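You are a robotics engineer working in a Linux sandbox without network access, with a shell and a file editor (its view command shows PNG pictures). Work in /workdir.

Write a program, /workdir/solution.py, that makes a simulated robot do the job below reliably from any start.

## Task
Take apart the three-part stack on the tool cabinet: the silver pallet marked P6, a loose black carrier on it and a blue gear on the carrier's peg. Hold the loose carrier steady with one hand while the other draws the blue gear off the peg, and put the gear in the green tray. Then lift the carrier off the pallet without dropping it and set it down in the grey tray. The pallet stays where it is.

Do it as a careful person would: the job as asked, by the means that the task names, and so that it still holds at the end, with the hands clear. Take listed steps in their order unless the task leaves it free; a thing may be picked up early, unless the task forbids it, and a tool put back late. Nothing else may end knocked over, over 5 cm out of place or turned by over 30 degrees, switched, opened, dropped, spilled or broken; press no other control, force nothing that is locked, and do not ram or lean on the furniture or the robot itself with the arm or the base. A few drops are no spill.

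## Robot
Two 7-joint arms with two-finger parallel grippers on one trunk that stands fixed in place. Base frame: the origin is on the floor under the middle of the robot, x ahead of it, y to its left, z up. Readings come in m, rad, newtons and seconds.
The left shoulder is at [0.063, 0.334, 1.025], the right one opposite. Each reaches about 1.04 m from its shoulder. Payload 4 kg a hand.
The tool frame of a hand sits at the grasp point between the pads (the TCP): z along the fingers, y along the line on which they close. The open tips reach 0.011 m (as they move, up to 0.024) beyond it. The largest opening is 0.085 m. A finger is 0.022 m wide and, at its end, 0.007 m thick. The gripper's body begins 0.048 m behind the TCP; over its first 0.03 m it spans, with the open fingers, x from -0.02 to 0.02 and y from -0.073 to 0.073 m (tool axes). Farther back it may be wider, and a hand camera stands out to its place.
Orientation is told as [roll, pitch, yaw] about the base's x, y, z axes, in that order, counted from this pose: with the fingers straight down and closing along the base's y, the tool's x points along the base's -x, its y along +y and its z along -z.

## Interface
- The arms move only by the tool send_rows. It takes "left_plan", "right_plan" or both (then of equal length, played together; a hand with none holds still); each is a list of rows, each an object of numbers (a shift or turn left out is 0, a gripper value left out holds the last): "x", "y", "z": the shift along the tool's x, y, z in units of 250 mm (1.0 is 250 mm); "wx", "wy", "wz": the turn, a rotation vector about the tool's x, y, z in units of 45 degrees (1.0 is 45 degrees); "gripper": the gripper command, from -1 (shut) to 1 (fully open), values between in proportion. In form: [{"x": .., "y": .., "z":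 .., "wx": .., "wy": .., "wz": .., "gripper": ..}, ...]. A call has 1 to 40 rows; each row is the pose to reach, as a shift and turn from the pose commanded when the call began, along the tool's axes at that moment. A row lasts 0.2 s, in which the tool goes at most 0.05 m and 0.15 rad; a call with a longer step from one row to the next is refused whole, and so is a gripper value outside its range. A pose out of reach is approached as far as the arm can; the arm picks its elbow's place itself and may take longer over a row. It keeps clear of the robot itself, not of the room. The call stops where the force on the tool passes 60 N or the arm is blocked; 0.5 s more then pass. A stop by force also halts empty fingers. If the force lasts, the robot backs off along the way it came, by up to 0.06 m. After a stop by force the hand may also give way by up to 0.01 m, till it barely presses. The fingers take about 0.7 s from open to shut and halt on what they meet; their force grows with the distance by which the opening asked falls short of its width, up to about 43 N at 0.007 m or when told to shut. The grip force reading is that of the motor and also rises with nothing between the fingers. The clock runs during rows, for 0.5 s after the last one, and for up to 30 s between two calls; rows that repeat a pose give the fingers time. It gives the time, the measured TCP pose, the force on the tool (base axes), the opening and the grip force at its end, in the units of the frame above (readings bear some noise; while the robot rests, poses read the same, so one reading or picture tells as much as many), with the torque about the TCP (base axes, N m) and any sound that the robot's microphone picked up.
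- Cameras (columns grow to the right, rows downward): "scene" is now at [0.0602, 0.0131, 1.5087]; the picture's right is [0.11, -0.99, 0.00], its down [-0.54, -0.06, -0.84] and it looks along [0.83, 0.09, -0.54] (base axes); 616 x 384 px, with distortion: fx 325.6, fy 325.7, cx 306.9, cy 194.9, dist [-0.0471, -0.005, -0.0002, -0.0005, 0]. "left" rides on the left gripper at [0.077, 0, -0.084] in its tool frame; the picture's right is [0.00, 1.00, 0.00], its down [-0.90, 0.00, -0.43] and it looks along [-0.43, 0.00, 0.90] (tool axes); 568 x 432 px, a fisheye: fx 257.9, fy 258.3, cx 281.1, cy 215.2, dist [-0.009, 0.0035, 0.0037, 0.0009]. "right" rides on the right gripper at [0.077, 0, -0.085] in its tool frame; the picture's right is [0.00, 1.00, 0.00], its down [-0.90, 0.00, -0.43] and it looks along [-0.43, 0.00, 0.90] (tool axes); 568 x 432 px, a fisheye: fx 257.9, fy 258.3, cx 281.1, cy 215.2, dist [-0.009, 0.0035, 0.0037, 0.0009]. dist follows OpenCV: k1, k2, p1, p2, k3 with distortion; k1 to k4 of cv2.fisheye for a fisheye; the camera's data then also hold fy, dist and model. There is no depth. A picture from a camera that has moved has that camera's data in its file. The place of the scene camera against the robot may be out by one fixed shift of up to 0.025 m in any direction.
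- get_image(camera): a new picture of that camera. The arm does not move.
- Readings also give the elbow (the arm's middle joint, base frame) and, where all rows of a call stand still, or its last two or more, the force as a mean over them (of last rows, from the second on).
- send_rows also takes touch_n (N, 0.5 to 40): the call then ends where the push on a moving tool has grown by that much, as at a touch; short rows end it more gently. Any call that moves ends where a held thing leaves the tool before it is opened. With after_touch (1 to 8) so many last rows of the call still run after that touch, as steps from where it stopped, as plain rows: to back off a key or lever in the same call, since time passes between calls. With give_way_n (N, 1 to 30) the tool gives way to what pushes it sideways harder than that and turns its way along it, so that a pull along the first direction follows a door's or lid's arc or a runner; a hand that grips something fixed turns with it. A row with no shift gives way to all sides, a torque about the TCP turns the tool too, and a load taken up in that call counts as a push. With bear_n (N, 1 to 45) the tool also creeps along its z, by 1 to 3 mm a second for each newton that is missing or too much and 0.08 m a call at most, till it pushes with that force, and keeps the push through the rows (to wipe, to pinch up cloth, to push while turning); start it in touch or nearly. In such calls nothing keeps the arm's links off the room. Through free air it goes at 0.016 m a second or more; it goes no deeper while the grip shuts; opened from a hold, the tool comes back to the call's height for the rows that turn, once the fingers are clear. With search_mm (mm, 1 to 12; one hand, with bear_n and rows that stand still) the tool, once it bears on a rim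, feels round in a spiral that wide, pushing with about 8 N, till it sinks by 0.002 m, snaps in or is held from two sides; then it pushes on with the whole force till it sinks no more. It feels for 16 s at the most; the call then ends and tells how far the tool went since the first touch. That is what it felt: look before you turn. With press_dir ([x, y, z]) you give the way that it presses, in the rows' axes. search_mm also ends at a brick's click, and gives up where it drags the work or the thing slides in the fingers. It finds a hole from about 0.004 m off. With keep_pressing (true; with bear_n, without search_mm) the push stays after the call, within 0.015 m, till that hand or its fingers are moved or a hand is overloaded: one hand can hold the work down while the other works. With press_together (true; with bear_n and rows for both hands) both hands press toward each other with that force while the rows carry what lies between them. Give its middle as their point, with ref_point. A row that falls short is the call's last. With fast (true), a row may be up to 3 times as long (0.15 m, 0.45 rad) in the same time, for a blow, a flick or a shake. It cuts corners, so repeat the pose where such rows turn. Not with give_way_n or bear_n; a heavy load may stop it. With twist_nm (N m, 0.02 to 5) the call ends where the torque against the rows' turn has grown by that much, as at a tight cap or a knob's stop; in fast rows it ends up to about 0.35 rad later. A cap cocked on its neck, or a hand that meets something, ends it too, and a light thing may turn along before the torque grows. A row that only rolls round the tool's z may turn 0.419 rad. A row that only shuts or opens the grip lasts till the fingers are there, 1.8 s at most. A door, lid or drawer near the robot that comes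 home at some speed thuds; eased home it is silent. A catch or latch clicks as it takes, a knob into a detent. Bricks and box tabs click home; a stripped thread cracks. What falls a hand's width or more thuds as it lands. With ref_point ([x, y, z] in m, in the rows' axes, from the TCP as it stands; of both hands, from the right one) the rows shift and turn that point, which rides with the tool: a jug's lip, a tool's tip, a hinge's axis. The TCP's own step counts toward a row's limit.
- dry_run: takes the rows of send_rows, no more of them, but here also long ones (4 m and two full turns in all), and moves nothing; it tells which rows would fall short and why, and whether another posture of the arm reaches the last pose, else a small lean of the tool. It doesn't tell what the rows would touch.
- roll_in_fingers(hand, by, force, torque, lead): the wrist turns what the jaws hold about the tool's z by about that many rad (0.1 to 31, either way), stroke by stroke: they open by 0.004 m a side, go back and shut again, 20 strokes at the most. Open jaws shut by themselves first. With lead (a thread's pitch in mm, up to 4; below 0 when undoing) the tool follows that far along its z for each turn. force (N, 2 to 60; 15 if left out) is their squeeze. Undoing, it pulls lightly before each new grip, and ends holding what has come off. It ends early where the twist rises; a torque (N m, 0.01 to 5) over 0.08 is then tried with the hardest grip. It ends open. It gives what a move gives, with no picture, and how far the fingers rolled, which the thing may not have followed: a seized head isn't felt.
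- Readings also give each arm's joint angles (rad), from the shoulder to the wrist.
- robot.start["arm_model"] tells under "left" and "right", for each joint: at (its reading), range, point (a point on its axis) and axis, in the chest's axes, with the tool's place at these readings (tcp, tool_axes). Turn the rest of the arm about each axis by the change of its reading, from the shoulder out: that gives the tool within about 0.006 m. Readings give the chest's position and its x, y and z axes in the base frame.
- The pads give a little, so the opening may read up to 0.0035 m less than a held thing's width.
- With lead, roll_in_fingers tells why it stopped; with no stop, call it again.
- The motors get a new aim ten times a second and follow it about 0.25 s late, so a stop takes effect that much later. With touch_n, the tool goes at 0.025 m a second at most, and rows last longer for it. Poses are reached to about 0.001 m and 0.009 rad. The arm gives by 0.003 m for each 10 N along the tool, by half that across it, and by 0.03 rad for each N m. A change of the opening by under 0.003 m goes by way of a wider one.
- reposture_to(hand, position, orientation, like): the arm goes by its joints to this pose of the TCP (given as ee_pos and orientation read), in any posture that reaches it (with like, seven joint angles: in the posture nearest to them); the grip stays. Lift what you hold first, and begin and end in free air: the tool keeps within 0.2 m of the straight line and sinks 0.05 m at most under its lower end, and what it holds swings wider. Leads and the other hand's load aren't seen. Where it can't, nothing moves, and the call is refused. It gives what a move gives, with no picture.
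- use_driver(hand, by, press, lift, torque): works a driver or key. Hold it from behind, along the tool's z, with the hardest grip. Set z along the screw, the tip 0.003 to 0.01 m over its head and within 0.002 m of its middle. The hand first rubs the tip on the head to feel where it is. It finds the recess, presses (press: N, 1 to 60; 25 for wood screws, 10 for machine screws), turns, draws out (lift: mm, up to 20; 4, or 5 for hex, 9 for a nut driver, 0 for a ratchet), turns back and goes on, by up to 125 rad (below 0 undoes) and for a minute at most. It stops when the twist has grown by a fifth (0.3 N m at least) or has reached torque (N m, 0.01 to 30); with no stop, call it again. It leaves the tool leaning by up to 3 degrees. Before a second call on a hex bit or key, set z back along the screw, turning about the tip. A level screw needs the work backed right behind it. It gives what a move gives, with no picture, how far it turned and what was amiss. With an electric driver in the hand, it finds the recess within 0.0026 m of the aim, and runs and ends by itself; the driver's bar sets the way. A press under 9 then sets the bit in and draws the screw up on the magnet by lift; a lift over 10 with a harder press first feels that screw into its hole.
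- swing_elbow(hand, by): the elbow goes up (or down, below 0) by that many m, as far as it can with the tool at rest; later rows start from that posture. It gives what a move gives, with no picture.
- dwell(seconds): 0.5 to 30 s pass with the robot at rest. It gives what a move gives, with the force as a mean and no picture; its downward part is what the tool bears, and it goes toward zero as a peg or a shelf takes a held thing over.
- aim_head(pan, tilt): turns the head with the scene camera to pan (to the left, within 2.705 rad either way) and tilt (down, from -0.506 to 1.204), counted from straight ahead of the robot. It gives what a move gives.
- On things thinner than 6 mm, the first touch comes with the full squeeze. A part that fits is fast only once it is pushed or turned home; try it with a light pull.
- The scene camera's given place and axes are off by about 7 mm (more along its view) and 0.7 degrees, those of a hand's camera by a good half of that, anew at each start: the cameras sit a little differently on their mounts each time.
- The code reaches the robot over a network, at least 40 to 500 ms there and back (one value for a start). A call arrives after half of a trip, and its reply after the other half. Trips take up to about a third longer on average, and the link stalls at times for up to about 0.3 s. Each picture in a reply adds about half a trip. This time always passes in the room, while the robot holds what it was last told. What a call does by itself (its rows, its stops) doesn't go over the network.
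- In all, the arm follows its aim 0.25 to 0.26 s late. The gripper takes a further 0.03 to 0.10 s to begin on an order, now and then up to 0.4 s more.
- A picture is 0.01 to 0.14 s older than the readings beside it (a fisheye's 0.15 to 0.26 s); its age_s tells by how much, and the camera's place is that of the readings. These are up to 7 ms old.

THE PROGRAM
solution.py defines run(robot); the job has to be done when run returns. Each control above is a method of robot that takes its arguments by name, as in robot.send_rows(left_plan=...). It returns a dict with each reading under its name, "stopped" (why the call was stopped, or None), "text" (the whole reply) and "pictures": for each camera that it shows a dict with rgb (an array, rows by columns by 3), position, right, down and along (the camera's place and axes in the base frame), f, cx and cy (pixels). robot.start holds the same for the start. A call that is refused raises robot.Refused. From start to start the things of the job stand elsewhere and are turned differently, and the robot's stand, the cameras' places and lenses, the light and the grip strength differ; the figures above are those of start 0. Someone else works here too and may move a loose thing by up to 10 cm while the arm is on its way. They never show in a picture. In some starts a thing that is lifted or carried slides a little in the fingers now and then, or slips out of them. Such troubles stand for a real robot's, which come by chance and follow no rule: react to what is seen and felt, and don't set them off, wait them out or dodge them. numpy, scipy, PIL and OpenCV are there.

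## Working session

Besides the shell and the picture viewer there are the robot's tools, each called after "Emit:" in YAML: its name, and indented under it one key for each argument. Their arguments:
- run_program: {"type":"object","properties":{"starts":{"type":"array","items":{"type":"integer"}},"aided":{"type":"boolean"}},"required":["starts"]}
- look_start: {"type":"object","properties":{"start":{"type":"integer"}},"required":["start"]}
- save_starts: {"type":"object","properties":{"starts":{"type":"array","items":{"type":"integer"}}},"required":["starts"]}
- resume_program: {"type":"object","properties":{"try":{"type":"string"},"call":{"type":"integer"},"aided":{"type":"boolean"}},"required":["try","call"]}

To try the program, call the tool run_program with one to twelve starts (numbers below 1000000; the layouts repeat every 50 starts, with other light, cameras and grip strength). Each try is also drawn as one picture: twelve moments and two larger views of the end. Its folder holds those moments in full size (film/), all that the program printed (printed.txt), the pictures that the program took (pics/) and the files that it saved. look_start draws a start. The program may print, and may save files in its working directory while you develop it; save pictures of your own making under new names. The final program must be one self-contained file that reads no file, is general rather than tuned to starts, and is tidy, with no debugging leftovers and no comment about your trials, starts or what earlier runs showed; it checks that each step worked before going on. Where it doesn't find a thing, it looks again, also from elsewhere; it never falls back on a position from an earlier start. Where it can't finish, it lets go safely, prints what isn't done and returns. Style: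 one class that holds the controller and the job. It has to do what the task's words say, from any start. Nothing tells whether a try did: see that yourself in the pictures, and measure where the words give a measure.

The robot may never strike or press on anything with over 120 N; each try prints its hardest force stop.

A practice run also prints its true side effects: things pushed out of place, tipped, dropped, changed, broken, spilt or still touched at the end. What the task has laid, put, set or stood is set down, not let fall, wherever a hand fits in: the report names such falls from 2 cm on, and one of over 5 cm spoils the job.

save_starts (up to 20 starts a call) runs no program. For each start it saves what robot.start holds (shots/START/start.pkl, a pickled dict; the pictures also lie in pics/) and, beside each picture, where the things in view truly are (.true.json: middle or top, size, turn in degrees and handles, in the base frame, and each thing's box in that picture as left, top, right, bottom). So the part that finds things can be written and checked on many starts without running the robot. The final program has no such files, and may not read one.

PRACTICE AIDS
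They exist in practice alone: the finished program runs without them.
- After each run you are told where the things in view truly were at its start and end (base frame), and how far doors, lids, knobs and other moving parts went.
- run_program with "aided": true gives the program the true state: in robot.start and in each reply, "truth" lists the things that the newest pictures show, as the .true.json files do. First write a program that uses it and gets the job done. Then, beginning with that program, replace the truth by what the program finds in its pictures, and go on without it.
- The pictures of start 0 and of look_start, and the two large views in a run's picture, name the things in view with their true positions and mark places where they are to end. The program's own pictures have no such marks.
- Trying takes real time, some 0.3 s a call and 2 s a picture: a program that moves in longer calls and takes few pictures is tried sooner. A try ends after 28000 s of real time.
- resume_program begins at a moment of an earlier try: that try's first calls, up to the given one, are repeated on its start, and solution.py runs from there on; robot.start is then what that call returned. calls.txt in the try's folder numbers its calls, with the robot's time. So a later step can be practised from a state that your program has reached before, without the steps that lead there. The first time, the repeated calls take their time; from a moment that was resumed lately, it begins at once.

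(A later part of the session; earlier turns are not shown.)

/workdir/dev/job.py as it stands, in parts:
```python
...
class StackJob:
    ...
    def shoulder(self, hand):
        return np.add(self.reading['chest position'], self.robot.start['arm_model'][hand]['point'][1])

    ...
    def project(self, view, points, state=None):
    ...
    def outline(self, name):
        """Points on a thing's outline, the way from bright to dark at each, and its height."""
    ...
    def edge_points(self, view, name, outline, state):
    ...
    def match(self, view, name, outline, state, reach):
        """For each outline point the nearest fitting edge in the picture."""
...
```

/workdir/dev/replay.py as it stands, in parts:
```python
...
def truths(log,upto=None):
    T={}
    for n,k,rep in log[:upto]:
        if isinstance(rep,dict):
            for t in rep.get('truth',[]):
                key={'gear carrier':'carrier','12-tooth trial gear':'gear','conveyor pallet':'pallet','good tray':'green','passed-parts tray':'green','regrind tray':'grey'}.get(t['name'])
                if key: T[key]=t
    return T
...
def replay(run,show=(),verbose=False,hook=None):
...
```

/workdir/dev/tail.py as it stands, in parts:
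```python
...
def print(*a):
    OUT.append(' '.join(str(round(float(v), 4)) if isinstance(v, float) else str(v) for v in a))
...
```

View /tmp/m.png

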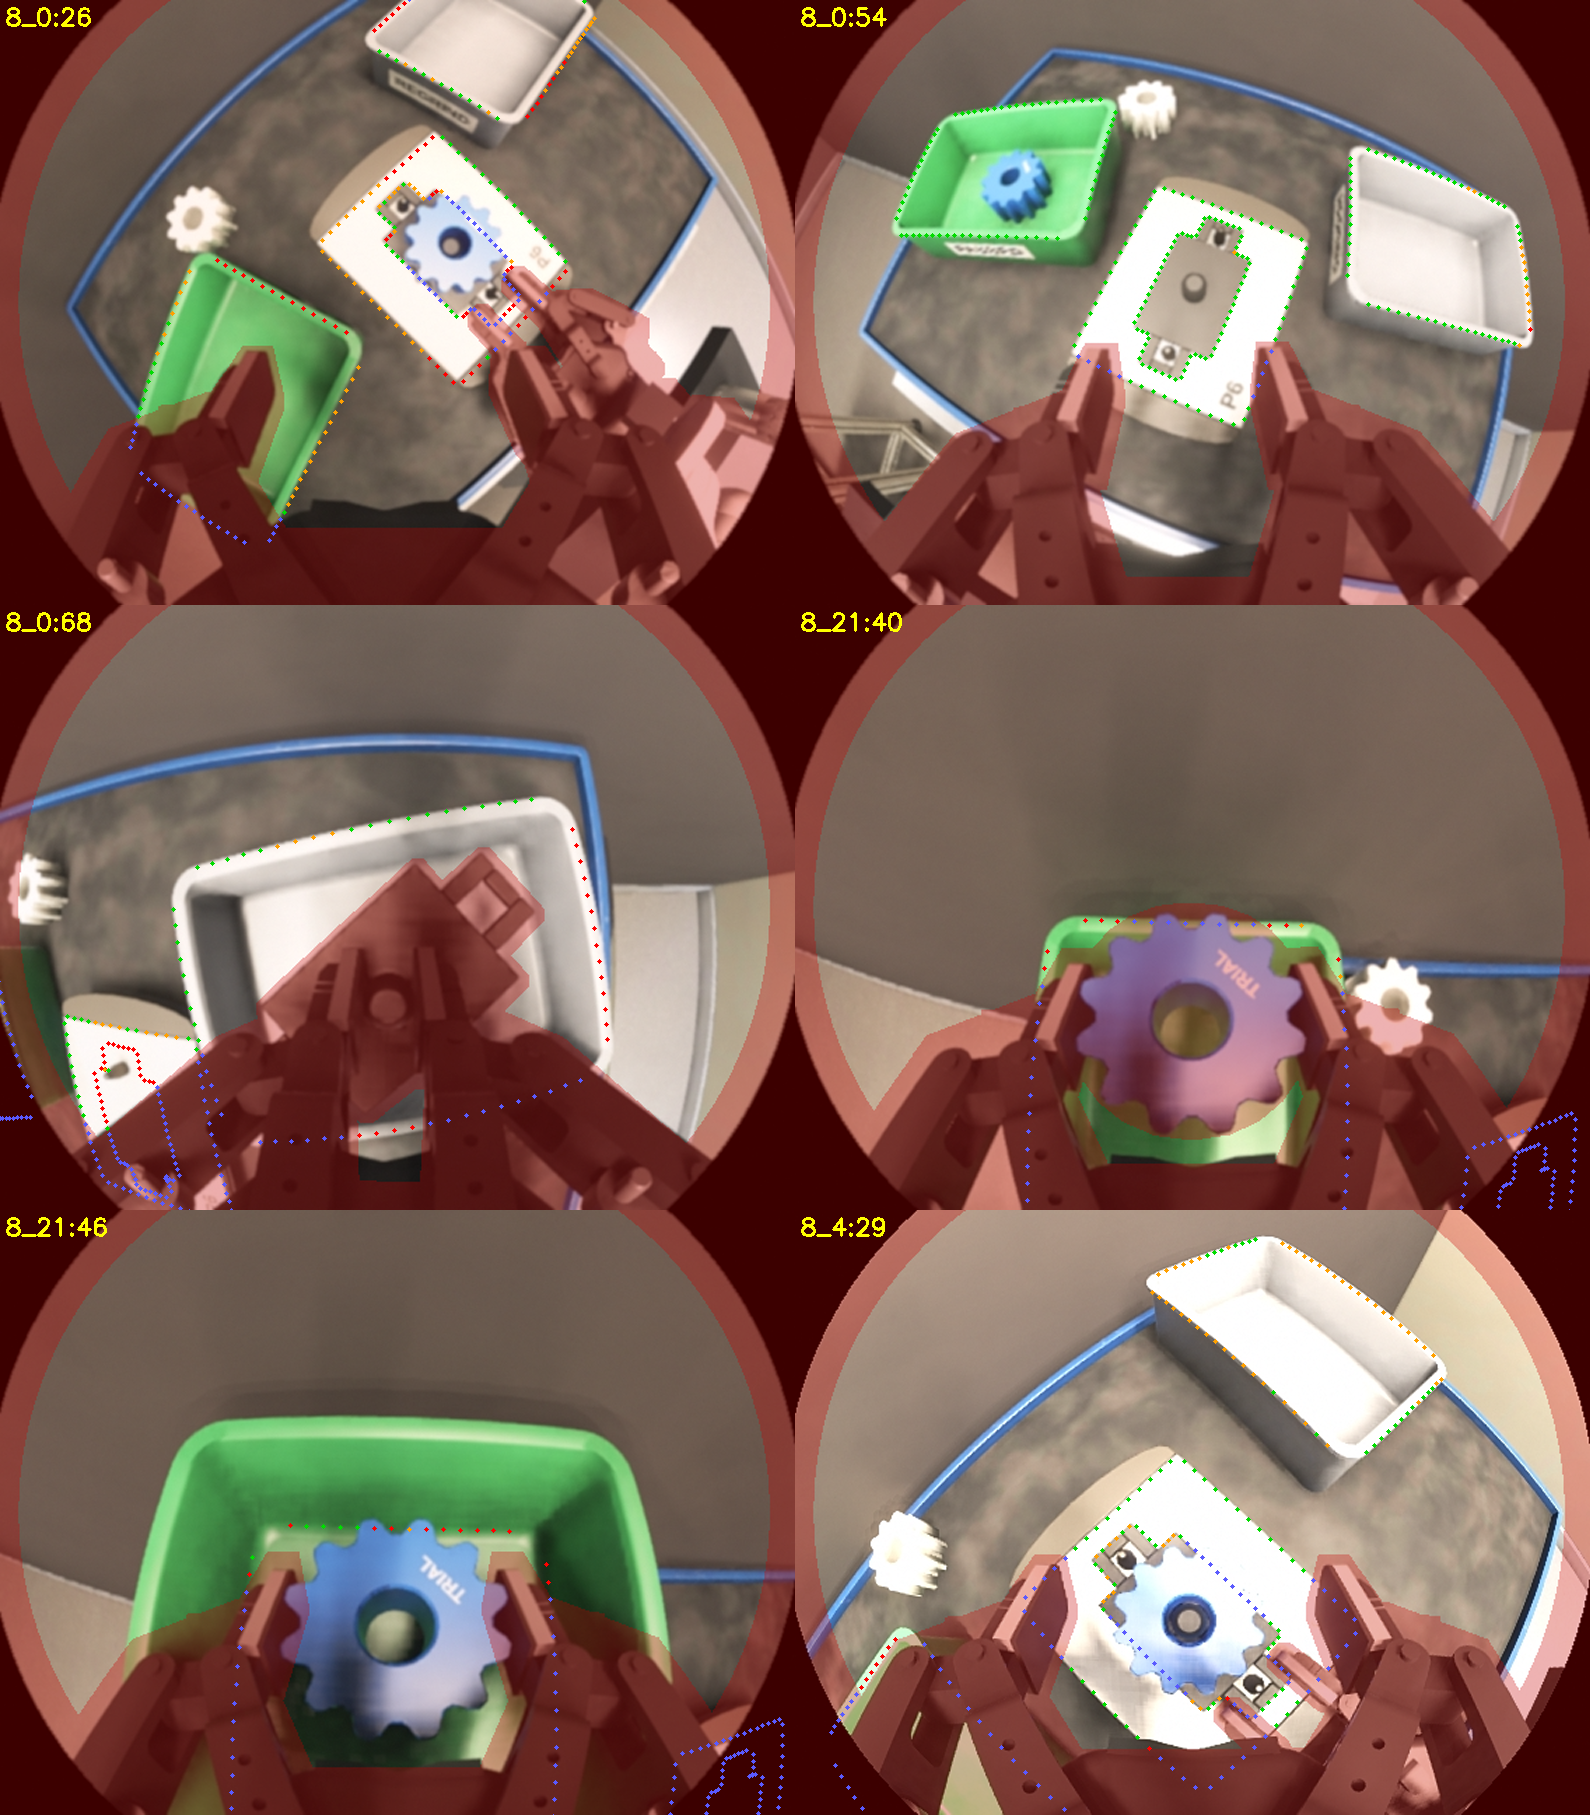

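```bash
cd /workdir; cat > dev/dims.py <<'E'
from replay import *
from scipy.optimize import least_squares
from scipy.sparse import lil_matrix
np.set_printoptions(precision=4)
import io,contextlib
runs=sys.argv[1:]
D=[]
for run in runs:
    views=[]
    def hook(j,v,i,log): views.append((v,j.gear_on_peg,j.carrier_rest,any(j.held.values()),i))
    with contextlib.redirect_stdout(io.StringIO()): j,_,_,log=replay(run,hook=hook)
    T=truths(log,40); T0=truths(log,1)
    st=j.state.copy(); st[0]=0.96
    for n in ('pallet','carrier'): st[j.SLOT[n]]=[*T0['carrier']['centre'][:2],0]
    T=truths(log,44)
    for n in ('green','grey'):
        if n in T: st[j.SLOT[n]][:2]=(T[n].get('top') or T[n]['centre'])[:2]
    D.append((j,st,[v for v in views if v[4]<(44 if run=='8_21' else 70)],[n in T for n in ('green','grey')]))
def setd(d):
    StackJob.PALLET_HALF=tuple(d[0:2]); StackJob.TRAY_HALF=tuple(d[2:4]); StackJob.TRAY_RIM=d[4]
d=np.array([0.0775,0.0675,0.103,0.073,0.07,0,0,0,0])  # +pallet dz, carrier dz, carrier grow, lip
def pts(j,v,n,o,st,d):
    p,nn=j.edge_points(v,n,o,st)
    if n=='pallet':
        l=o[1]; p=p+nn*(np.abs(l[:,:2])@(d[:2]-[0.0775,0.0675]))[:,None]+[0,0,d[5]]
    elif n=='carrier': p=p-nn*d[7]+[0,0,d[6]]
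    else:
        l=o[1]; facing=((v.picture['position']-p)*nn).sum(1)>0
        p=p+nn*(np.abs(l[:,:2])@(d[2:4]-[0.103,0.073]))[:,None]+[0,0,d[4]-0.07]-np.outer(facing,[0,0,d[8]])
    return p
V=[]
for k,(j,st,views,_) in enumerate(D):
    for v in views: V.append((k,)+v)
x=np.r_[d,np.concatenate([st[7:34] for j,st,_,_ in D]),np.zeros(6*len(V))]
nd=len(d); nr=27*len(D)
def state(x,k,vi):
    st=D[k][1].copy(); st[7:34]=x[nd+27*k:nd+27*k+27]; st[34:]=x[nd+nr+6*vi:nd+nr+6*vi+6]; return st
for reach in (6,4,2,2):
    M=[]
    for vi,(k,v,gp,cr,held,i) in enumerate(V):
        j=D[k][0]; j.gear_on_peg=gp; j.carrier_rest=0.037; st=state(x,k,vi); m={}
        for n in ['pallet','green','grey']+(['carrier'] if i<58 else []):
            o=j.outline(n); ep=j.edge_points
            pp=pts(j,v,n,o,st,x[:nd]); nn=ep(v,n,o,st)[1]
            j.edge_points=lambda *a: (pp,nn)
            m[n]=(o,j.match(v,n,o,st,reach if v.camera!='scene' else 2)); del j.edge_points
        M.append(m)
    def rv(x,vi):
        k,v=V[vi][:2]; j=D[k][0]; st=state(x,k,vi)
        return np.concatenate([((j.project(v,pts(j,v,n,o,st,x[:nd]),st)-m.edges)*m.across).sum(1)[m.good]+st[j.SLOT[v.camera]][6] for n,(o,m) in M[vi].items()])
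    x0=np.zeros_like(x); sg=np.ones_like(x)
    for k,(j,st,_,has) in enumerate(D):
        x0[nd+27*k:nd+27*k+6]=st[7:13]
        sg[nd+27*k:nd+27*k+27]=[*([0.0003 if has[0] else 1]*2),1,*([0.0003 if has[1] else 1]*2),1]+[0.012]*3+[0.018]*3+[1]+([0.007]*3+[0.006]*3+[1])*2
    sg[nd+nr:]=StackJob.SHAKE*len(V)
    for it in range(2):
        H=np.diag(1/sg**2); g=(x-x0)/sg**2; allr=[]
        for vi in range(len(V)):
            k=V[vi][0]; idx=np.r_[0:nd,nd+27*k:nd+27*k+27,nd+nr+6*vi:nd+nr+6*vi+6]
            r=rv(x,vi); J=np.zeros((len(r),len(idx)))
            for c,a in enumerate(idx):
                y=x.copy(); y[a]+=1e-5; J[:,c]=(rv(y,vi)-r)/1e-5
            w=4/(1+(r/(0.35*reach))**2)**2; H[np.ix_(idx,idx)]+=J.T@(w[:,None]*J); g[idx]+=J.T@(w*r); allr.append(r)
        x=x-np.linalg.solve(H,g)
    print(reach,np.median(np.abs(np.concatenate(allr))).round(3),x[:nd])
print('shake',x[nd+nr:].reshape(-1,6).std(0))
for k in range(len(D)): print(x[nd+27*k+6:nd+27*k+27].reshape(3,7)[1:].ravel())
E
cd dev; time python3 dims.py 8_0 8_2 8_4 8_22 8_27 8_21
```

```text
6 0.193 [ 0.077   0.067   0.1038  0.0738  0.0681 -0.0021 -0.0012  0.0002 -0.0006]
4 0.189 [ 0.077   0.067   0.1038  0.0738  0.0682 -0.002  -0.0012  0.0001 -0.0005]
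2 0.181 [ 0.077   0.067   0.1038  0.0738  0.0683 -0.0018 -0.0011  0.0001 -0.0005]
2 0.167 [ 0.077   0.067   0.1038  0.0738  0.0684 -0.0018 -0.0011  0.0001 -0.0005]
shake [0.0005 0.0006 0.0005 0.0002 0.0001 0.0002]
[-0.0062  0.0021  0.0089  0.0022  0.0017 -0.0047  0.6034 -0.0009 -0.0025  0.0101  0.003   0.0014  0.0066  0.6052]
[-0.0017 -0.0089  0.0045  0.0047 -0.0009  0.0096  0.6189 -0.0005 -0.0022 -0.0032  0.0023  0.0005  0.0005  0.4209]
[ 0.0019 -0.     -0.0033 -0.0013  0.0043  0.0058  0.6344 -0.0062  0.003  -0.0007  0.0004  0.0024  0.0005  0.5107]
[ 0.001  -0.0003  0.0059 -0.0029 -0.0003 -0.0002  0.596  -0.0055 -0.0037  0.0042  0.0017  0.0037  0.      0.4677]
[-0.0005  0.0081  0.0008  0.0039 -0.0026  0.0078  0.5305  0.001  -0.003  -0.0017 -0.0004 -0.0008 -0.0026  0.4841]
[ 0.0006  0.0041  0.0022 -0.0011 -0.0005  0.0076  0.5248 -0.0064  0.005   0.0009  0.0029  0.0005 -0.005   0.3798]
real	1m7.741s
user	1m6.269s
sys	0m1.241s
```

```bash
cd /workdir && wc -l dev/job.py && cat dev/job.py
```

```text
638 dev/job.py
"""Take apart a pallet / carrier / gear stack with two arms.

One hand pinches the carrier's near tab while the other draws the gear off the
peg and sets it in the green tray; the carrier is then lifted by its peg and set
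in the grey tray. Things are located by fitting their outlines to the pictures,
in a filter that also learns how each camera sits on its mount.
"""
from itertools import product
from types import SimpleNamespace

import cv2
import numpy as np
from scipy.ndimage import map_coordinates
from scipy.spatial.transform import Rotation

UP = np.array([0.0, 0.0, 1.0])
DEG = np.pi / 180


class StackJob:
    # The parts, in m; heights count from the cabinet's top.
    CABINET_HEIGHT = 0.96
    PALLET_HALF, PALLET_TOP = (0.0775, 0.0675), 0.037
    PLATE_HALF, TAB_HALF, PLATE_THICK = (0.041, 0.030), (0.063, 0.016), 0.005
    PEG_RADIUS, PEG_TOP = 0.009, 0.025
    GEAR_RADIUS, GEAR_HEIGHT = 0.034, 0.037
    TRAY_HALF, TRAY_INNER, TRAY_RIM, TRAY_FLOOR, TRAY_TAPER = (0.103, 0.073), (0.096, 0.066), 0.07, 0.004, 0.04

    # The robot.
    FINGERS_DOWN = np.diag([-1.0, 1.0, -1.0])
    OPEN, WRIST_TO_TCP, WRIST_REACH = 0.085, 0.31, 0.726
    SIDE = {'left': 1, 'right': -1}
    ELBOW_UP = [0.1, 0.3, -0.1, 1.4, -0.1, 1.0, 0.2]
    WRIST_LOW = [0.5, 0.6, -0.2, 1.85, -1.1, -0.95, 0.3]

    # The filter's state: the cabinet's height, x / y / yaw of each thing, for each
    # camera its turn, shift and edge bloom, and the shake of the present picture.
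    SLOT = {'top': slice(0, 1), 'pallet': slice(1, 4), 'carrier': slice(4, 7), 'green': slice(7, 10),
            'grey': slice(10, 13), 'scene': slice(13, 20), 'left': slice(20, 27), 'right': slice(27, 34),
            'shake': slice(34, 40)}
    UNKNOWN = [0.1, 0.1, 0.5]
    SHAKE = [0.0015] * 3 + [0.0004] * 3

    class Stuck(Exception):
        """The job can't go on."""

    def __init__(self, robot):
        self.robot = robot
        self.reading = dict(robot.start)
        self.aim = {hand: self.pose(hand) for hand in self.SIDE}
        self.held = {hand: None for hand in self.SIDE}
        self.gear_on_peg = True
        self.carrier_rest = self.PALLET_TOP
        self.gear_hand, self.carrier_hand = 'left', 'right'
        self.todo = ['draw the gear off the peg', 'put the gear in the green tray', 'put the carrier in the grey tray']
        self.found = set()
        self.state = np.zeros(40)
        self.state[0] = self.CABINET_HEIGHT
        head, wrist = [0.012] * 3 + [0.018] * 3 + [0.4], [0.007] * 3 + [0.004, 0.004, 0.006, 0.5]
        self.cov = np.diag(np.square([0.005] + self.UNKNOWN * 4 + head + wrist * 2 + self.SHAKE))

    # ------------------------------------------------------------------ geometry

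    @staticmethod
    def turn(yaw):
        return Rotation.from_rotvec([0, 0, yaw]).as_matrix()

    @staticmethod
    def lean(heading, tilt):
        """Tool axes with the fingers tilted from straight down toward a heading, camera uppermost."""
        z = np.array([np.sin(tilt) * np.cos(heading), np.sin(tilt) * np.sin(heading), -np.cos(tilt)])
        y = np.array([np.sin(heading), -np.cos(heading), 0.0])
        return np.column_stack([np.cross(y, z), y, z])

    @staticmethod
    def tip_reach(width):
        """How far the finger tips stand beyond the TCP at this opening."""
        return np.sqrt(0.0575 ** 2 - (width / 2 - 0.0057) ** 2) - 0.033

    @staticmethod
    def prism(corners, low, high, gap=0.007):
        """Points on the sides of a polygon drawn out along the third axis."""
        corners = np.array(corners, float)
        ring = np.vstack([np.linspace(a, b, int(np.linalg.norm(b - a) / gap) + 2)[:-1]
                          for a, b in zip(corners, np.roll(corners, -1, 0))])
        return np.vstack([np.column_stack([ring, np.full(len(ring), level)])
                          for level in np.linspace(low, high, int((high - low) / gap) + 2)])

    @staticmethod
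    def box(half_x, half_y):
        return [(half_x, half_y), (-half_x, half_y), (-half_x, -half_y), (half_x, -half_y)]

    @classmethod
    def cylinder(cls, radius, low, high):
        angles = np.arange(24) * 15 * DEG
        return cls.prism(radius * np.column_stack([np.cos(angles), np.sin(angles)]), low, high, 0.01)

    @classmethod
    def hand_parts(cls, width):
        """The gripper as convex lumps of points in the tool frame."""
        tip, half, shut = cls.tip_reach(width), width / 2, 1 - width / cls.OPEN

        def lump(corners, low, high):
            return cls.prism(corners, low, high)[:, [2, 0, 1]]

        finger = [lump([(half, tip), (half + 0.007, tip), (half + 0.009, tip - 0.038), (half, tip - 0.038)], -0.011, 0.011),
                  lump([(half + 0.007, tip - 0.028), (half + 0.031, tip - 0.048), (0.069 - 0.007 * shut, 0.024 * shut - 0.09),
                        (0.035, -0.092), (half + 0.005, tip - 0.05)], -0.014, 0.014),
                  lump([(half + 0.003, tip - 0.039), (half + 0.014, tip - 0.042), (0.02, -0.08), (0.007, -0.075)], -0.02, 0.02)]
        palm = lump([(-0.02, -0.063), (0.02, -0.063), (0.043, -0.078), (0.043, -0.1), (-0.043, -0.1), (-0.043, -0.078)], -0.03, 0.03)
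        plug = lump(np.add(cls.box(0.013, 0.019), (0, -0.106)), -0.056, -0.03)
        camera = lump(np.add(cls.box(0.013, 0.016), (0, -0.096)), 0.067, 0.099)
        visor = lump(np.add(cls.box(0.047, 0.015), (0, -0.155)), 0.039, 0.075)
        return finger + [part * [1, -1, 1] for part in finger] + [palm, plug, cls.cylinder(0.038, -0.2, -0.1), camera, visor]

    @classmethod
    def carrier_corners(cls):
        (px, py), (tx, ty) = cls.PLATE_HALF, cls.TAB_HALF
        end = [(px, -py), (px, -ty), (tx, -ty), (tx, ty), (px, ty), (px, py)]
        return end + [(-x, -y) for x, y in end]

    @classmethod
    def carrier_parts(cls):
        """The carrier's lumps about the middle of its underside."""
        return [cls.prism(cls.box(*cls.PLATE_HALF), 0, cls.PLATE_THICK), cls.prism(cls.box(*cls.TAB_HALF), 0, cls.PLATE_THICK),
                cls.cylinder(cls.PEG_RADIUS, cls.PLATE_THICK, cls.PEG_TOP)]

    def place(self, name, height=0.0, state=None):
        """A thing's middle at a height over the cabinet's top, and its axes."""
        state = self.state if state is None else state
        x, y, yaw = state[self.SLOT[name]]
        return np.array([x, y, state[0] + height]), self.turn(yaw)

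    def shoulder(self, hand):
        return np.add(self.reading['chest position'], self.robot.start['arm_model'][hand]['point'][1])

    def heading(self, hand, point):
        way = point - self.shoulder(hand)
        return np.arctan2(way[1], way[0])

    def reaches(self, hand, position, axes):
        return np.linalg.norm(position - self.WRIST_TO_TCP * axes[:, 2] - self.shoulder(hand)) < self.WRIST_REACH

    # -------------------------------------------------------------------- motion

    def call(self, control, **arguments):
        reply = getattr(self.robot, control)(**arguments)
        self.reading.update(reply)
        return reply

    def pose(self, hand):
        turn = Rotation.from_euler('xyz', self.reading[hand + '_orientation']).as_matrix()
        return np.array(self.reading[hand + '_ee_pos'], float), turn @ self.FINGERS_DOWN

    def width(self, hand):
        return self.reading[hand + '_width']

    def send(self, hand, poses, width=None, **options):
        """Send one row a pose; tell whether the last one was reached."""
        for first in range(0, len(poses), 40):
            origin, axes = self.aim[hand]
            rows = []
            for position, turned in poses[first:first + 40]:
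                shift = axes.T @ (position - origin) / 0.25
                turn = Rotation.from_matrix(axes.T @ turned).as_rotvec() / (45 * DEG)
                row = dict(zip(('x', 'y', 'z', 'wx', 'wy', 'wz'), map(float, [*shift, *turn])))
                if width is not None:
                    row['gripper'] = float(2 * width / self.OPEN - 1)
                rows.append(row)
            reply = self.call('send_rows', **{hand + '_plan': rows}, **options)
            self.aim[hand] = position, turned
            at, facing = self.pose(hand)
            if (reply['stopped'] or 'out of reach' in reply['text'] or np.linalg.norm(at - position) > 0.005
                    or Rotation.from_matrix(facing.T @ turned).magnitude() > 0.03):
                self.aim[hand] = at, facing
                return False
        return True

    @staticmethod
    def line(start, end, step, ease=True):
        """Poses on the straight way between two, at most a step apart."""
        turn = Rotation.from_matrix(start[1].T @ end[1]).as_rotvec()
        count = max(np.linalg.norm(end[0] - start[0]) / step, np.linalg.norm(turn) / min(0.14, 4 * step))
        shares = np.linspace(0, 1, int(count * (1.5 if ease else 1)) + 2)[1:]
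        if ease:
            shares = shares ** 2 * (3 - 2 * shares)
        return [(start[0] + share * (end[0] - start[0]), start[1] @ Rotation.from_rotvec(share * turn).as_matrix())
                for share in shares]

    def move(self, hand, position, axes=None, width=None, step=0.045):
        goal = np.array(position, float), self.aim[hand][1] if axes is None else axes
        return self.send(hand, self.line(self.aim[hand], goal, step) + [goal], width)

    def go(self, hand, position, axes=None, width=None, step=0.045):
        """A move that has to get there."""
        if not self.move(hand, position, axes, width, step):
            raise self.Stuck(f'the {hand} hand did not get to {np.round(position, 3)}')

    def feel(self, hand, position, slow=0.012):
        """Go toward a position, over the last stretch slowly, and stop at a touch; tell how far is left."""
        start, axes = self.aim[hand]
        way = np.linalg.norm(position - start)
        near = position + (start - position) * min(1.0, slow / max(way, 1e-6))
        poses = self.line((start, axes), (near, axes), 0.005, False) + self.line((near, axes), (position, axes), 0.0016, False)
        if self.send(hand, poses, touch_n=3.5):
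            return 0.0
        return np.linalg.norm(position - self.pose(hand)[0])

    def grip(self, hand, width):
        self.send(hand, [self.aim[hand]] * 3, width)
        return self.width(hand)

    def swing(self, hand, position, axes, posture):
        """Go through free air to a pose, in a given posture of the arm."""
        angles = Rotation.from_matrix(axes @ self.FINGERS_DOWN).as_euler('xyz')
        try:
            self.call('reposture_to', hand=hand, position=[float(v) for v in position],
                      orientation=[float(v) for v in angles], like=posture)
        except self.robot.Refused as refusal:
            print('reposture refused', refusal)
        self.call('dwell', seconds=0.5)
        self.aim[hand] = self.pose(hand)
        if np.linalg.norm(self.aim[hand][0] - position) > 0.01:
            self.go(hand, position, axes)

    def rise(self, hand, height, step=0.02):
        """Go straight up till the TCP is that high over the cabinet's top."""
        position = self.aim[hand][0]
        gap = self.state[0] + height - position[2]
        return gap < 0.002 or self.move(hand, position + gap * UP, step=step)

    def rest_pose(self, hand):
        position = self.shoulder(hand) + [0.45, 0.05 * self.SIDE[hand], 0.17]
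        return position, self.lean(0.0, 25 * DEG)

    # -------------------------------------------------------------------- seeing

    def project(self, view, points, state=None):
        state = self.state if state is None else state
        picture = view.picture
        fix = state[self.SLOT[view.camera]][:6] + state[self.SLOT['shake']]
        shift = fix[3:] if view.camera == 'scene' else fix[3:] @ view.axes
        local = (points - picture['position'] - shift) @ view.axes.T @ Rotation.from_rotvec(fix[:3]).as_matrix()
        x, y, z = np.moveaxis(local, -1, 0)
        k, radius = picture['dist'], np.hypot(x, y) + 1e-9
        angle = np.arctan2(radius, z)
        if picture['model'] == 'fisheye':
            scale = angle * np.polyval([k[3], k[2], k[1], k[0], 1], angle ** 2) / radius
            u, v = x * scale, y * scale
        else:
            x, y = x / np.maximum(z, 1e-3), y / np.maximum(z, 1e-3)
            square = np.minimum(x * x + y * y, 2.5)
            scale = np.polyval([k[4], k[1], k[0], 1], square)
            u = x * scale + 2 * k[2] * x * y + k[3] * (square + 2 * x * x)
            v = y * scale + 2 * k[3] * x * y + k[2] * (square + 2 * y * y)
        pixels = np.stack([picture['f'] * u + picture['cx'], picture['fy'] * v + picture['cy']], -1)
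        return np.where((angle < 1.4)[..., None], pixels, -1e4)

    def shadow(self, view, lumps, margin=0):
        """The pixels that these convex lumps cover."""
        mask = np.zeros(view.grey.shape, np.uint8)
        for lump in lumps:
            pixels = self.project(view, lump)
            pixels = pixels[np.abs(pixels).max(1) < 3000]
            if len(pixels) > 2:
                cv2.fillConvexPoly(mask, cv2.convexHull(np.round(pixels * 8).astype(np.int32)), 1, shift=3)
        return cv2.dilate(mask, np.ones((2 * margin + 1,) * 2, np.uint8)) > 0

    def snap(self, camera):
        """A new picture, with its colours sorted and the robot's own parts marked as hidden."""
        if camera != 'scene':
            self.call('dwell', seconds=0.5)
        picture = self.call('get_image', camera=camera)['pictures'][camera]
        red, green, blue = cv2.split(cv2.GaussianBlur(picture['rgb'].astype(np.float32), (0, 0), 0.7))
        view = SimpleNamespace(camera=camera, picture=picture, grey=(red + 2 * green + blue) / 4,
                               axes=np.array([picture['right'], picture['down'], picture['along']]))
        view.green = green > 1.15 * np.maximum(red, blue) + 4
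        view.blue = (blue > 1.25 * red + 8) & (blue > 1.08 * green)
        lumps = []
        for hand in self.SIDE:
            position, axes = self.pose(hand)
            parts = self.hand_parts(self.width(hand))[:-4 if hand == camera else None]
            lumps += [part @ axes.T + position for part in parts + (self.held[hand] or [])]
            if camera == 'scene':
                wrist = position - self.WRIST_TO_TCP * axes[:, 2]
                joints = [position - 0.2 * axes[:, 2], wrist, np.array(self.reading[hand + '_elbow']), self.shoulder(hand)]
                ball = 0.05 * np.vstack([view.axes, -view.axes])
                lumps += [(np.linspace(a, b, 8)[:, None] + ball).reshape(-1, 3) for a, b in zip(joints, joints[1:])]
        view.hidden = self.shadow(view, lumps, 4)
        rows, columns = np.indices(view.grey.shape)
        if picture['model'] == 'fisheye':
            view.hidden |= np.hypot(columns - picture['cx'], rows - picture['cy']) > 1.04 * picture['f']
        return view

    def outline(self, name):
        """Points on a thing's outline, the way from bright to dark at each, and its height."""
        corners, margin, gap, sign, height = {
< truncated lines 300-358 >
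... np.zeros((len(miss), len(state)))
                for index in active:
                    nudged = state.copy()
                    nudged[index] += 1e-5
                    slope[:, index] = (misses(nudged) - miss) / 1e-5
                weight = 1 / (1 + (miss / (0.35 * reach)) ** 2) ** 2
                sure = trust + slope.T @ (weight[:, None] * slope)
                state -= np.linalg.solve(sure, slope.T @ (weight * miss) + trust @ (state - prior))
        visible = sum(found.visible.sum() for found in matches.values())
        return SimpleNamespace(state=state, cov=np.linalg.inv(sure), surprise=(state - prior) @ trust @ (state - prior),
                               support=np.sum(np.abs(misses(state)) < 1.0) / max(visible, 25))

    def search(self, view, name, around, span, yaws):
        """The places (x, y, yaw) near a point where the picture best shows this thing's outline and colour."""
        cell, border = 0.004, 32
        count = int(span / cell)
        offsets = cell * np.arange(-count - border, count + border + 1)
        points, normals, height = self.outline(name)
        grid = np.stack(np.meshgrid(around[0] + offsets, around[1] + offsets, [self.state[0] + height], indexing='ij'), -1)
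        pixels = self.project(view, grid[:, :, 0]).astype(np.float32)

        def flat(image, outside=0.0):
            return cv2.remap(image.astype(np.float32), pixels, None, cv2.INTER_LINEAR, borderValue=outside)

        def gather(image, spots):
            cells = np.round(spots[:, :2] / cell).astype(int) + border
            return sum(image[i:i + 2 * count + 1, j:j + 2 * count + 1] for i, j in cells)

        seen = (flat(view.hidden, 1.0) < 0.1).astype(np.float32)
        light = np.log(flat(view.grey) + 10)
        slopes = np.gradient(light)
        pale = np.clip((light - np.percentile(light[seen > 0], 30) - 0.15) / 0.25, 0, 1) if seen.any() else seen
        pale = pale * (1 - flat(view.green | view.blue))
        inner = np.array(list(product(np.linspace(-1, 1, 5), np.linspace(-1, 1, 4), [0])))
        if name == 'pallet':
            flanks = np.array(list(product(np.linspace(-0.06, 0.03, 4), (-0.055, 0.055), [0])))
            patches = [(pale, flanks), (1 - pale, inner * [0.03, 0.018, 0])]
        elif name == 'carrier':
            patches = [(1 - pale, inner * [0.035, 0.022, 0])]
        else:
            patches = [(flat(view.green) if name == 'green' else pale, inner * [0.08, 0.05, 0])]
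        peaks = []
        for yaw in yaws:
            axes, score = self.turn(yaw), 0.0
            for normal in np.unique(np.round(normals), axis=0):
                x, y, _ = axes @ normal
                edge = cv2.dilate(np.clip(-(slopes[0] * x + slopes[1] * y) / 0.15, 0, 1).astype(np.float32), None)
                score = score + gather(edge * seen + 0.3 * (1 - seen), points[normals @ normal > 0.5] @ axes.T)
            score /= len(points)
            for colour, spots in patches:
                score *= gather(colour * seen + 0.75 * (1 - seen), spots @ axes.T) / len(spots)
            score = cv2.blur(score, (3, 3))
            i, j = np.unravel_index(score.argmax(), score.shape)
            peaks.append((score[i, j], np.array([around[0] + offsets[i + border], around[1] + offsets[j + border], yaw])))
        spots = []
        for score, spot in sorted(peaks, key=lambda peak: -peak[0]):
            if score > 0.25 and all(np.linalg.norm(spot[:2] - other[:2]) > 0.03 or abs(np.sin(spot[2] - other[2])) > 0.3
                                    for other in spots):
                spots.append(spot)
        return spots[:3]

    def forget(self, state, cov, name, value, spread):
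        slot = self.SLOT[name]
        state[slot] = value
        cov[slot, :], cov[:, slot] = 0, 0
        cov[slot, slot] = np.diag(np.square(spread))

    def fit_at(self, view, name, spot, anew):
        """Fit a thing from this place on, as the one last seen or as one that stands anew."""
        slot, carrier = self.SLOT[name], self.SLOT['carrier']
        prior, cov, names = self.state.copy(), self.cov.copy(), [name]
        if anew:
            self.forget(prior, cov, name, spot, self.UNKNOWN)
        if name == 'pallet' and self.carrier_rest == self.PALLET_TOP:
            names.append('carrier')
            prior[carrier], cov[carrier, :] = prior[slot], cov[slot, :]
            cov[:, carrier] = cov[:, slot]
            cov[carrier, carrier] += np.diag(np.square([0.002, 0.002, 0.03]))
        start = prior.copy()
        for key in names:
            start[self.SLOT[key]] = spot
        result = self.fit(view, names, start, prior, cov)
        self.trace(view, name, anew, result)
        return result

    def locate(self, view, name):
        """Bring a thing's place up to date from a picture; tell whether it was seen."""
        slot, result = self.SLOT[name], None
        if name in self.found:
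            around, span = self.state[slot], 0.16
            doubt = np.sqrt(np.trace(self.cov[slot, slot][:2, :2]))
            for spot in self.search(view, name, around, 0.016 + 2 * doubt, around[2] + np.array([-4, 0, 4]) * DEG)[:1]:
                result = self.fit_at(view, name, spot, False)
        elif view.camera == 'scene':
            around, span = np.array([0.8, 0.0, 0.0]), 0.48
        else:
            around, span = self.pose(view.camera)[0] * [1, 1, 0], 0.3
        if result is None or result.support < 0.6 or result.surprise > 30:
            spots = self.search(view, name, around, span, np.arange(-90, 90, 5) * DEG)
            result = max((self.fit_at(view, name, spot, True) for spot in spots), key=lambda fit: fit.support, default=None)
            if result is None or result.support < 0.7 or result.surprise > 30:
                return False
        self.state, self.cov = result.state, result.cov
        self.forget(self.state, self.cov, 'shake', 0.0, self.SHAKE)
        self.found.add(name)
        return True

    def trace(self, *values):
        pass

    # ------------------------------------------------------------------ planning

    def plan_drop(self, hand, load, width, tray):
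        """The best tool pose for setting a load (points in the tool frame) on a tray's floor."""
        middle, frame = self.place(tray)
        floor, rim = middle[2] + self.TRAY_FLOOR, middle[2] + self.TRAY_RIM
        body = np.vstack(self.hand_parts(width) + self.hand_parts(self.release_width(width)) + [load.points])
        best = None
        for swing, tilt in product(np.arange(-80, 81, 8) * DEG, load.tilt + np.arange(-20, 13, 4) * DEG):
            if tilt < 14 * DEG:
                continue
            axes = self.lean(self.heading(hand, middle) + swing, tilt)
            height = floor - (load.points @ axes[2]).min()
            points = body @ axes.T + height * UP
            points = points[points[:, 2] < rim + 0.006]
            inset = self.TRAY_TAPER * np.maximum(rim - points[:, 2:], 0)
            local = (points @ frame)[:, :2]
            low, high = (local - inset).min(0), (local + inset).max(0)
            room = np.min(self.TRAY_INNER - (high - low) / 2)
            position = np.append(middle[:2] - frame[:2, :2] @ (low + high) / 2, height)
            hover = position + (rim - floor + 0.022) * UP
            if not self.reaches(hand, hover, axes):
                continue
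            merit = min(room, 0.012) + 0.1 * room - 0.025 * abs(tilt - load.tilt) - 0.002 * swing ** 2
            if best is None or merit > best.merit:
                best = SimpleNamespace(position=position, hover=hover, axes=axes, room=room, merit=merit, tip=tilt - load.tilt)
        return best

    def release_width(self, width):
        return min(self.OPEN, width + 0.012)

    def plan_pick(self, hand, lumps, width, poses, lift, tray):
        """Of these (position, heading, tilt), the grasp that is in reach and suits the tray best."""
        best = None
        for position, heading, tilt, cost in poses:
            axes = self.lean(heading, tilt)
            if not self.reaches(hand, position + lift * UP, axes):
                continue
            parts = [(lump - position) @ axes for lump in lumps]
            load = SimpleNamespace(parts=parts, points=np.vstack(parts), tilt=tilt)
            drop = self.plan_drop(hand, load, width, tray)
            merit = (drop.merit if drop else -1.0) - cost
            if best is None or merit > best.merit:
                best = SimpleNamespace(position=position, heading=heading, tilt=tilt, axes=axes, load=load, merit=merit, drop=drop)
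        if best is None:
            raise self.Stuck(f'the {hand} hand has no grasp within reach')
        return best

    # ----------------------------------------------------------------------- job

    def survey(self):
        for hand in self.SIDE:
            self.swing(hand, *self.rest_pose(hand), self.ELBOW_UP)
        for pan, tilt in ((0, 0.6), (0.3, 0.7), (-0.3, 0.5)):
            self.call('aim_head', pan=pan, tilt=tilt)
            view = self.snap('scene')
            for name in ('pallet', 'green', 'grey'):
                self.locate(view, name)
            if len(self.found) == 3:
                break
        else:
            raise self.Stuck('the pallet and both trays were not all found')

    def look(self, hand, *names):
        view = self.snap(hand)
        return all([self.locate(view, name) for name in names])

    def study_stack(self):
        """Look at the stack with the wrist rolled either way, which tells how the hand's camera sits."""
        hand = self.carrier_hand
        for roll in (-35 * DEG, 35 * DEG):
            middle = self.place('pallet', self.PALLET_TOP)[0]
            axes = self.lean(self.heading(hand, middle), 45 * DEG)
            self.go(hand, middle - 0.1 * axes[:, 2] + 0.05 * UP, axes @ self.turn(roll))
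            self.look(hand, 'pallet', 'green', 'grey')

    def tab_pose(self):
        middle, frame = self.place('carrier', self.PALLET_TOP)
        axes = frame @ self.lean(0.0, 76 * DEG)
        corner = [-0.011, 0, self.tip_reach(2 * self.TAB_HALF[1])]
        return middle + frame @ [-0.049, 0, 0] - axes @ corner, axes

    def hold_carrier(self):
        hand = self.carrier_hand
        position, axes = self.tab_pose()
        self.swing(hand, position + [-0.05, 0, 0.14], axes, self.WRIST_LOW)
        self.look(hand, 'pallet')
        position, axes = self.tab_pose()
        self.go(hand, position + [-0.015, 0, 0.05], axes, 0.048)
        self.look(hand, 'pallet')
        position, axes = self.tab_pose()
        self.go(hand, position + 0.025 * UP, axes, step=0.015)
        left = self.feel(hand, position - 0.005 * UP)
        print('tab touch', left)
        self.go(hand, np.append(position[:2], self.pose(hand)[0][2] + 0.0008), axes)
        print('tab width', self.grip(hand, 0))

    def draw_gear(self):
        hand = self.gear_hand
        gear = self.cylinder(self.GEAR_RADIUS, 0, self.GEAR_HEIGHT)
        for back, up in ((0.06, 0.1), (0, 0.055)):
            seat, frame = self.place('carrier', self.PALLET_TOP + self.PLATE_THICK)
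            heading = self.state[self.SLOT['carrier']][2] - 45 * DEG * self.SIDE[hand]
            poses = [(seat + 0.033 * UP, heading, tilt * DEG, 0.0001 * tilt) for tilt in range(26, 53, 2)]
            pick = self.plan_pick(hand, [gear + seat], 0.067, poses, 0.06, 'green')
            self.go(hand, pick.position + up * UP - back * pick.axes[:, 2] + [0, back * self.SIDE[hand], -back * 0.5], pick.axes, self.OPEN)
            self.look(hand, 'pallet')
        print('gear pick', pick.tilt / DEG, pick.drop.room, pick.drop.tip / DEG)
        position = self.place('carrier', self.PALLET_TOP + self.PLATE_THICK + 0.033)[0]
        self.go(hand, position + 0.04 * UP, step=0.015)
        print('gear feel', self.feel(hand, position, 0.0))
        print('gear width', self.grip(hand, 0))
        self.held[hand], self.gear_on_peg = pick.load.parts, False
        self.go(hand, position + 0.03 * UP, step=0.005)
        self.go(hand, position + 0.055 * UP, step=0.015)
        return pick.load

    def deliver(self, hand, load, tray):
        for _ in range(2):
            drop = self.plan_drop(hand, load, self.width(hand), tray)
            self.go(hand, drop.hover, drop.axes, step=0.03)
            self.look(hand, tray)
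        drop = self.plan_drop(hand, load, self.width(hand), tray)
        self.go(hand, drop.hover, drop.axes, step=0.03)
        print('drop', tray, drop.room, drop.tip / DEG)
        print('floor', self.feel(hand, drop.position - 0.005 * UP, 0.018))
        self.grip(hand, self.release_width(self.width(hand)))
        self.held[hand] = None
        self.go(hand, drop.hover, step=0.015)

    def lift_carrier(self):
        hand = self.carrier_hand
        self.grip(hand, 0.05)
        self.go(hand, self.aim[hand][0] + 0.03 * UP, step=0.01)
        self.go(hand, self.aim[hand][0] + [-0.05, 0, 0.11])
        middle, frame = self.place('carrier', self.PALLET_TOP)
        self.swing(hand, middle + [-0.08, 0.03 * self.SIDE[hand], 0.15], self.lean(self.heading(hand, middle), 42 * DEG), self.ELBOW_UP)
        self.look(hand, 'pallet', 'grey')
        middle, frame = self.place('carrier', self.PALLET_TOP)
        corner = [-0.011, 0, self.tip_reach(2 * self.PEG_RADIUS)]
        poses = []
        for swing, tilt in product(np.arange(-48, 49, 12) * DEG, np.arange(22, 55, 4) * DEG):
            heading = self.heading(hand, middle) + swing
            poses.append((middle + (self.PLATE_THICK + 0.002) * UP - self.lean(heading, tilt) @ corner, heading, tilt, 0.002 * swing ** 2))
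        pick = self.plan_pick(hand, [part @ frame.T + middle for part in self.carrier_parts()], 0.018, poses, 0.06, 'grey')
        print('carrier pick', pick.heading / DEG, pick.tilt / DEG, pick.drop.room, pick.drop.tip / DEG)
        self.go(hand, pick.position + 0.045 * UP, pick.axes, 0.045)
        self.look(hand, 'pallet')
        position = pick.position + self.place('carrier', self.PALLET_TOP)[0] - middle
        self.go(hand, position + 0.03 * UP, step=0.015)
        print('peg feel', self.feel(hand, position, 0.006))
        print('peg width', self.grip(hand, 0))
        self.held[hand] = pick.load.parts
        self.go(hand, position + 0.028 * UP, step=0.005)
        self.go(hand, position + 0.055 * UP, step=0.015)
        return pick.load

    def work(self):
        self.survey()
        self.study_stack()
        self.hold_carrier()
        self.deliver(self.gear_hand, self.draw_gear(), 'green')
        self.look(self.gear_hand, 'green')
        self.go(self.gear_hand, *self.rest_pose(self.gear_hand), self.OPEN)
        self.deliver(self.carrier_hand, self.lift_carrier(), 'grey')
        self.carrier_rest = self.TRAY_FLOOR
        self.look(self.carrier_hand, 'grey')
        self.go(self.carrier_hand, *self.rest_pose(self.carrier_hand), self.OPEN)
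        self.snap('scene')


def run(robot):
    StackJob(robot).work()
```

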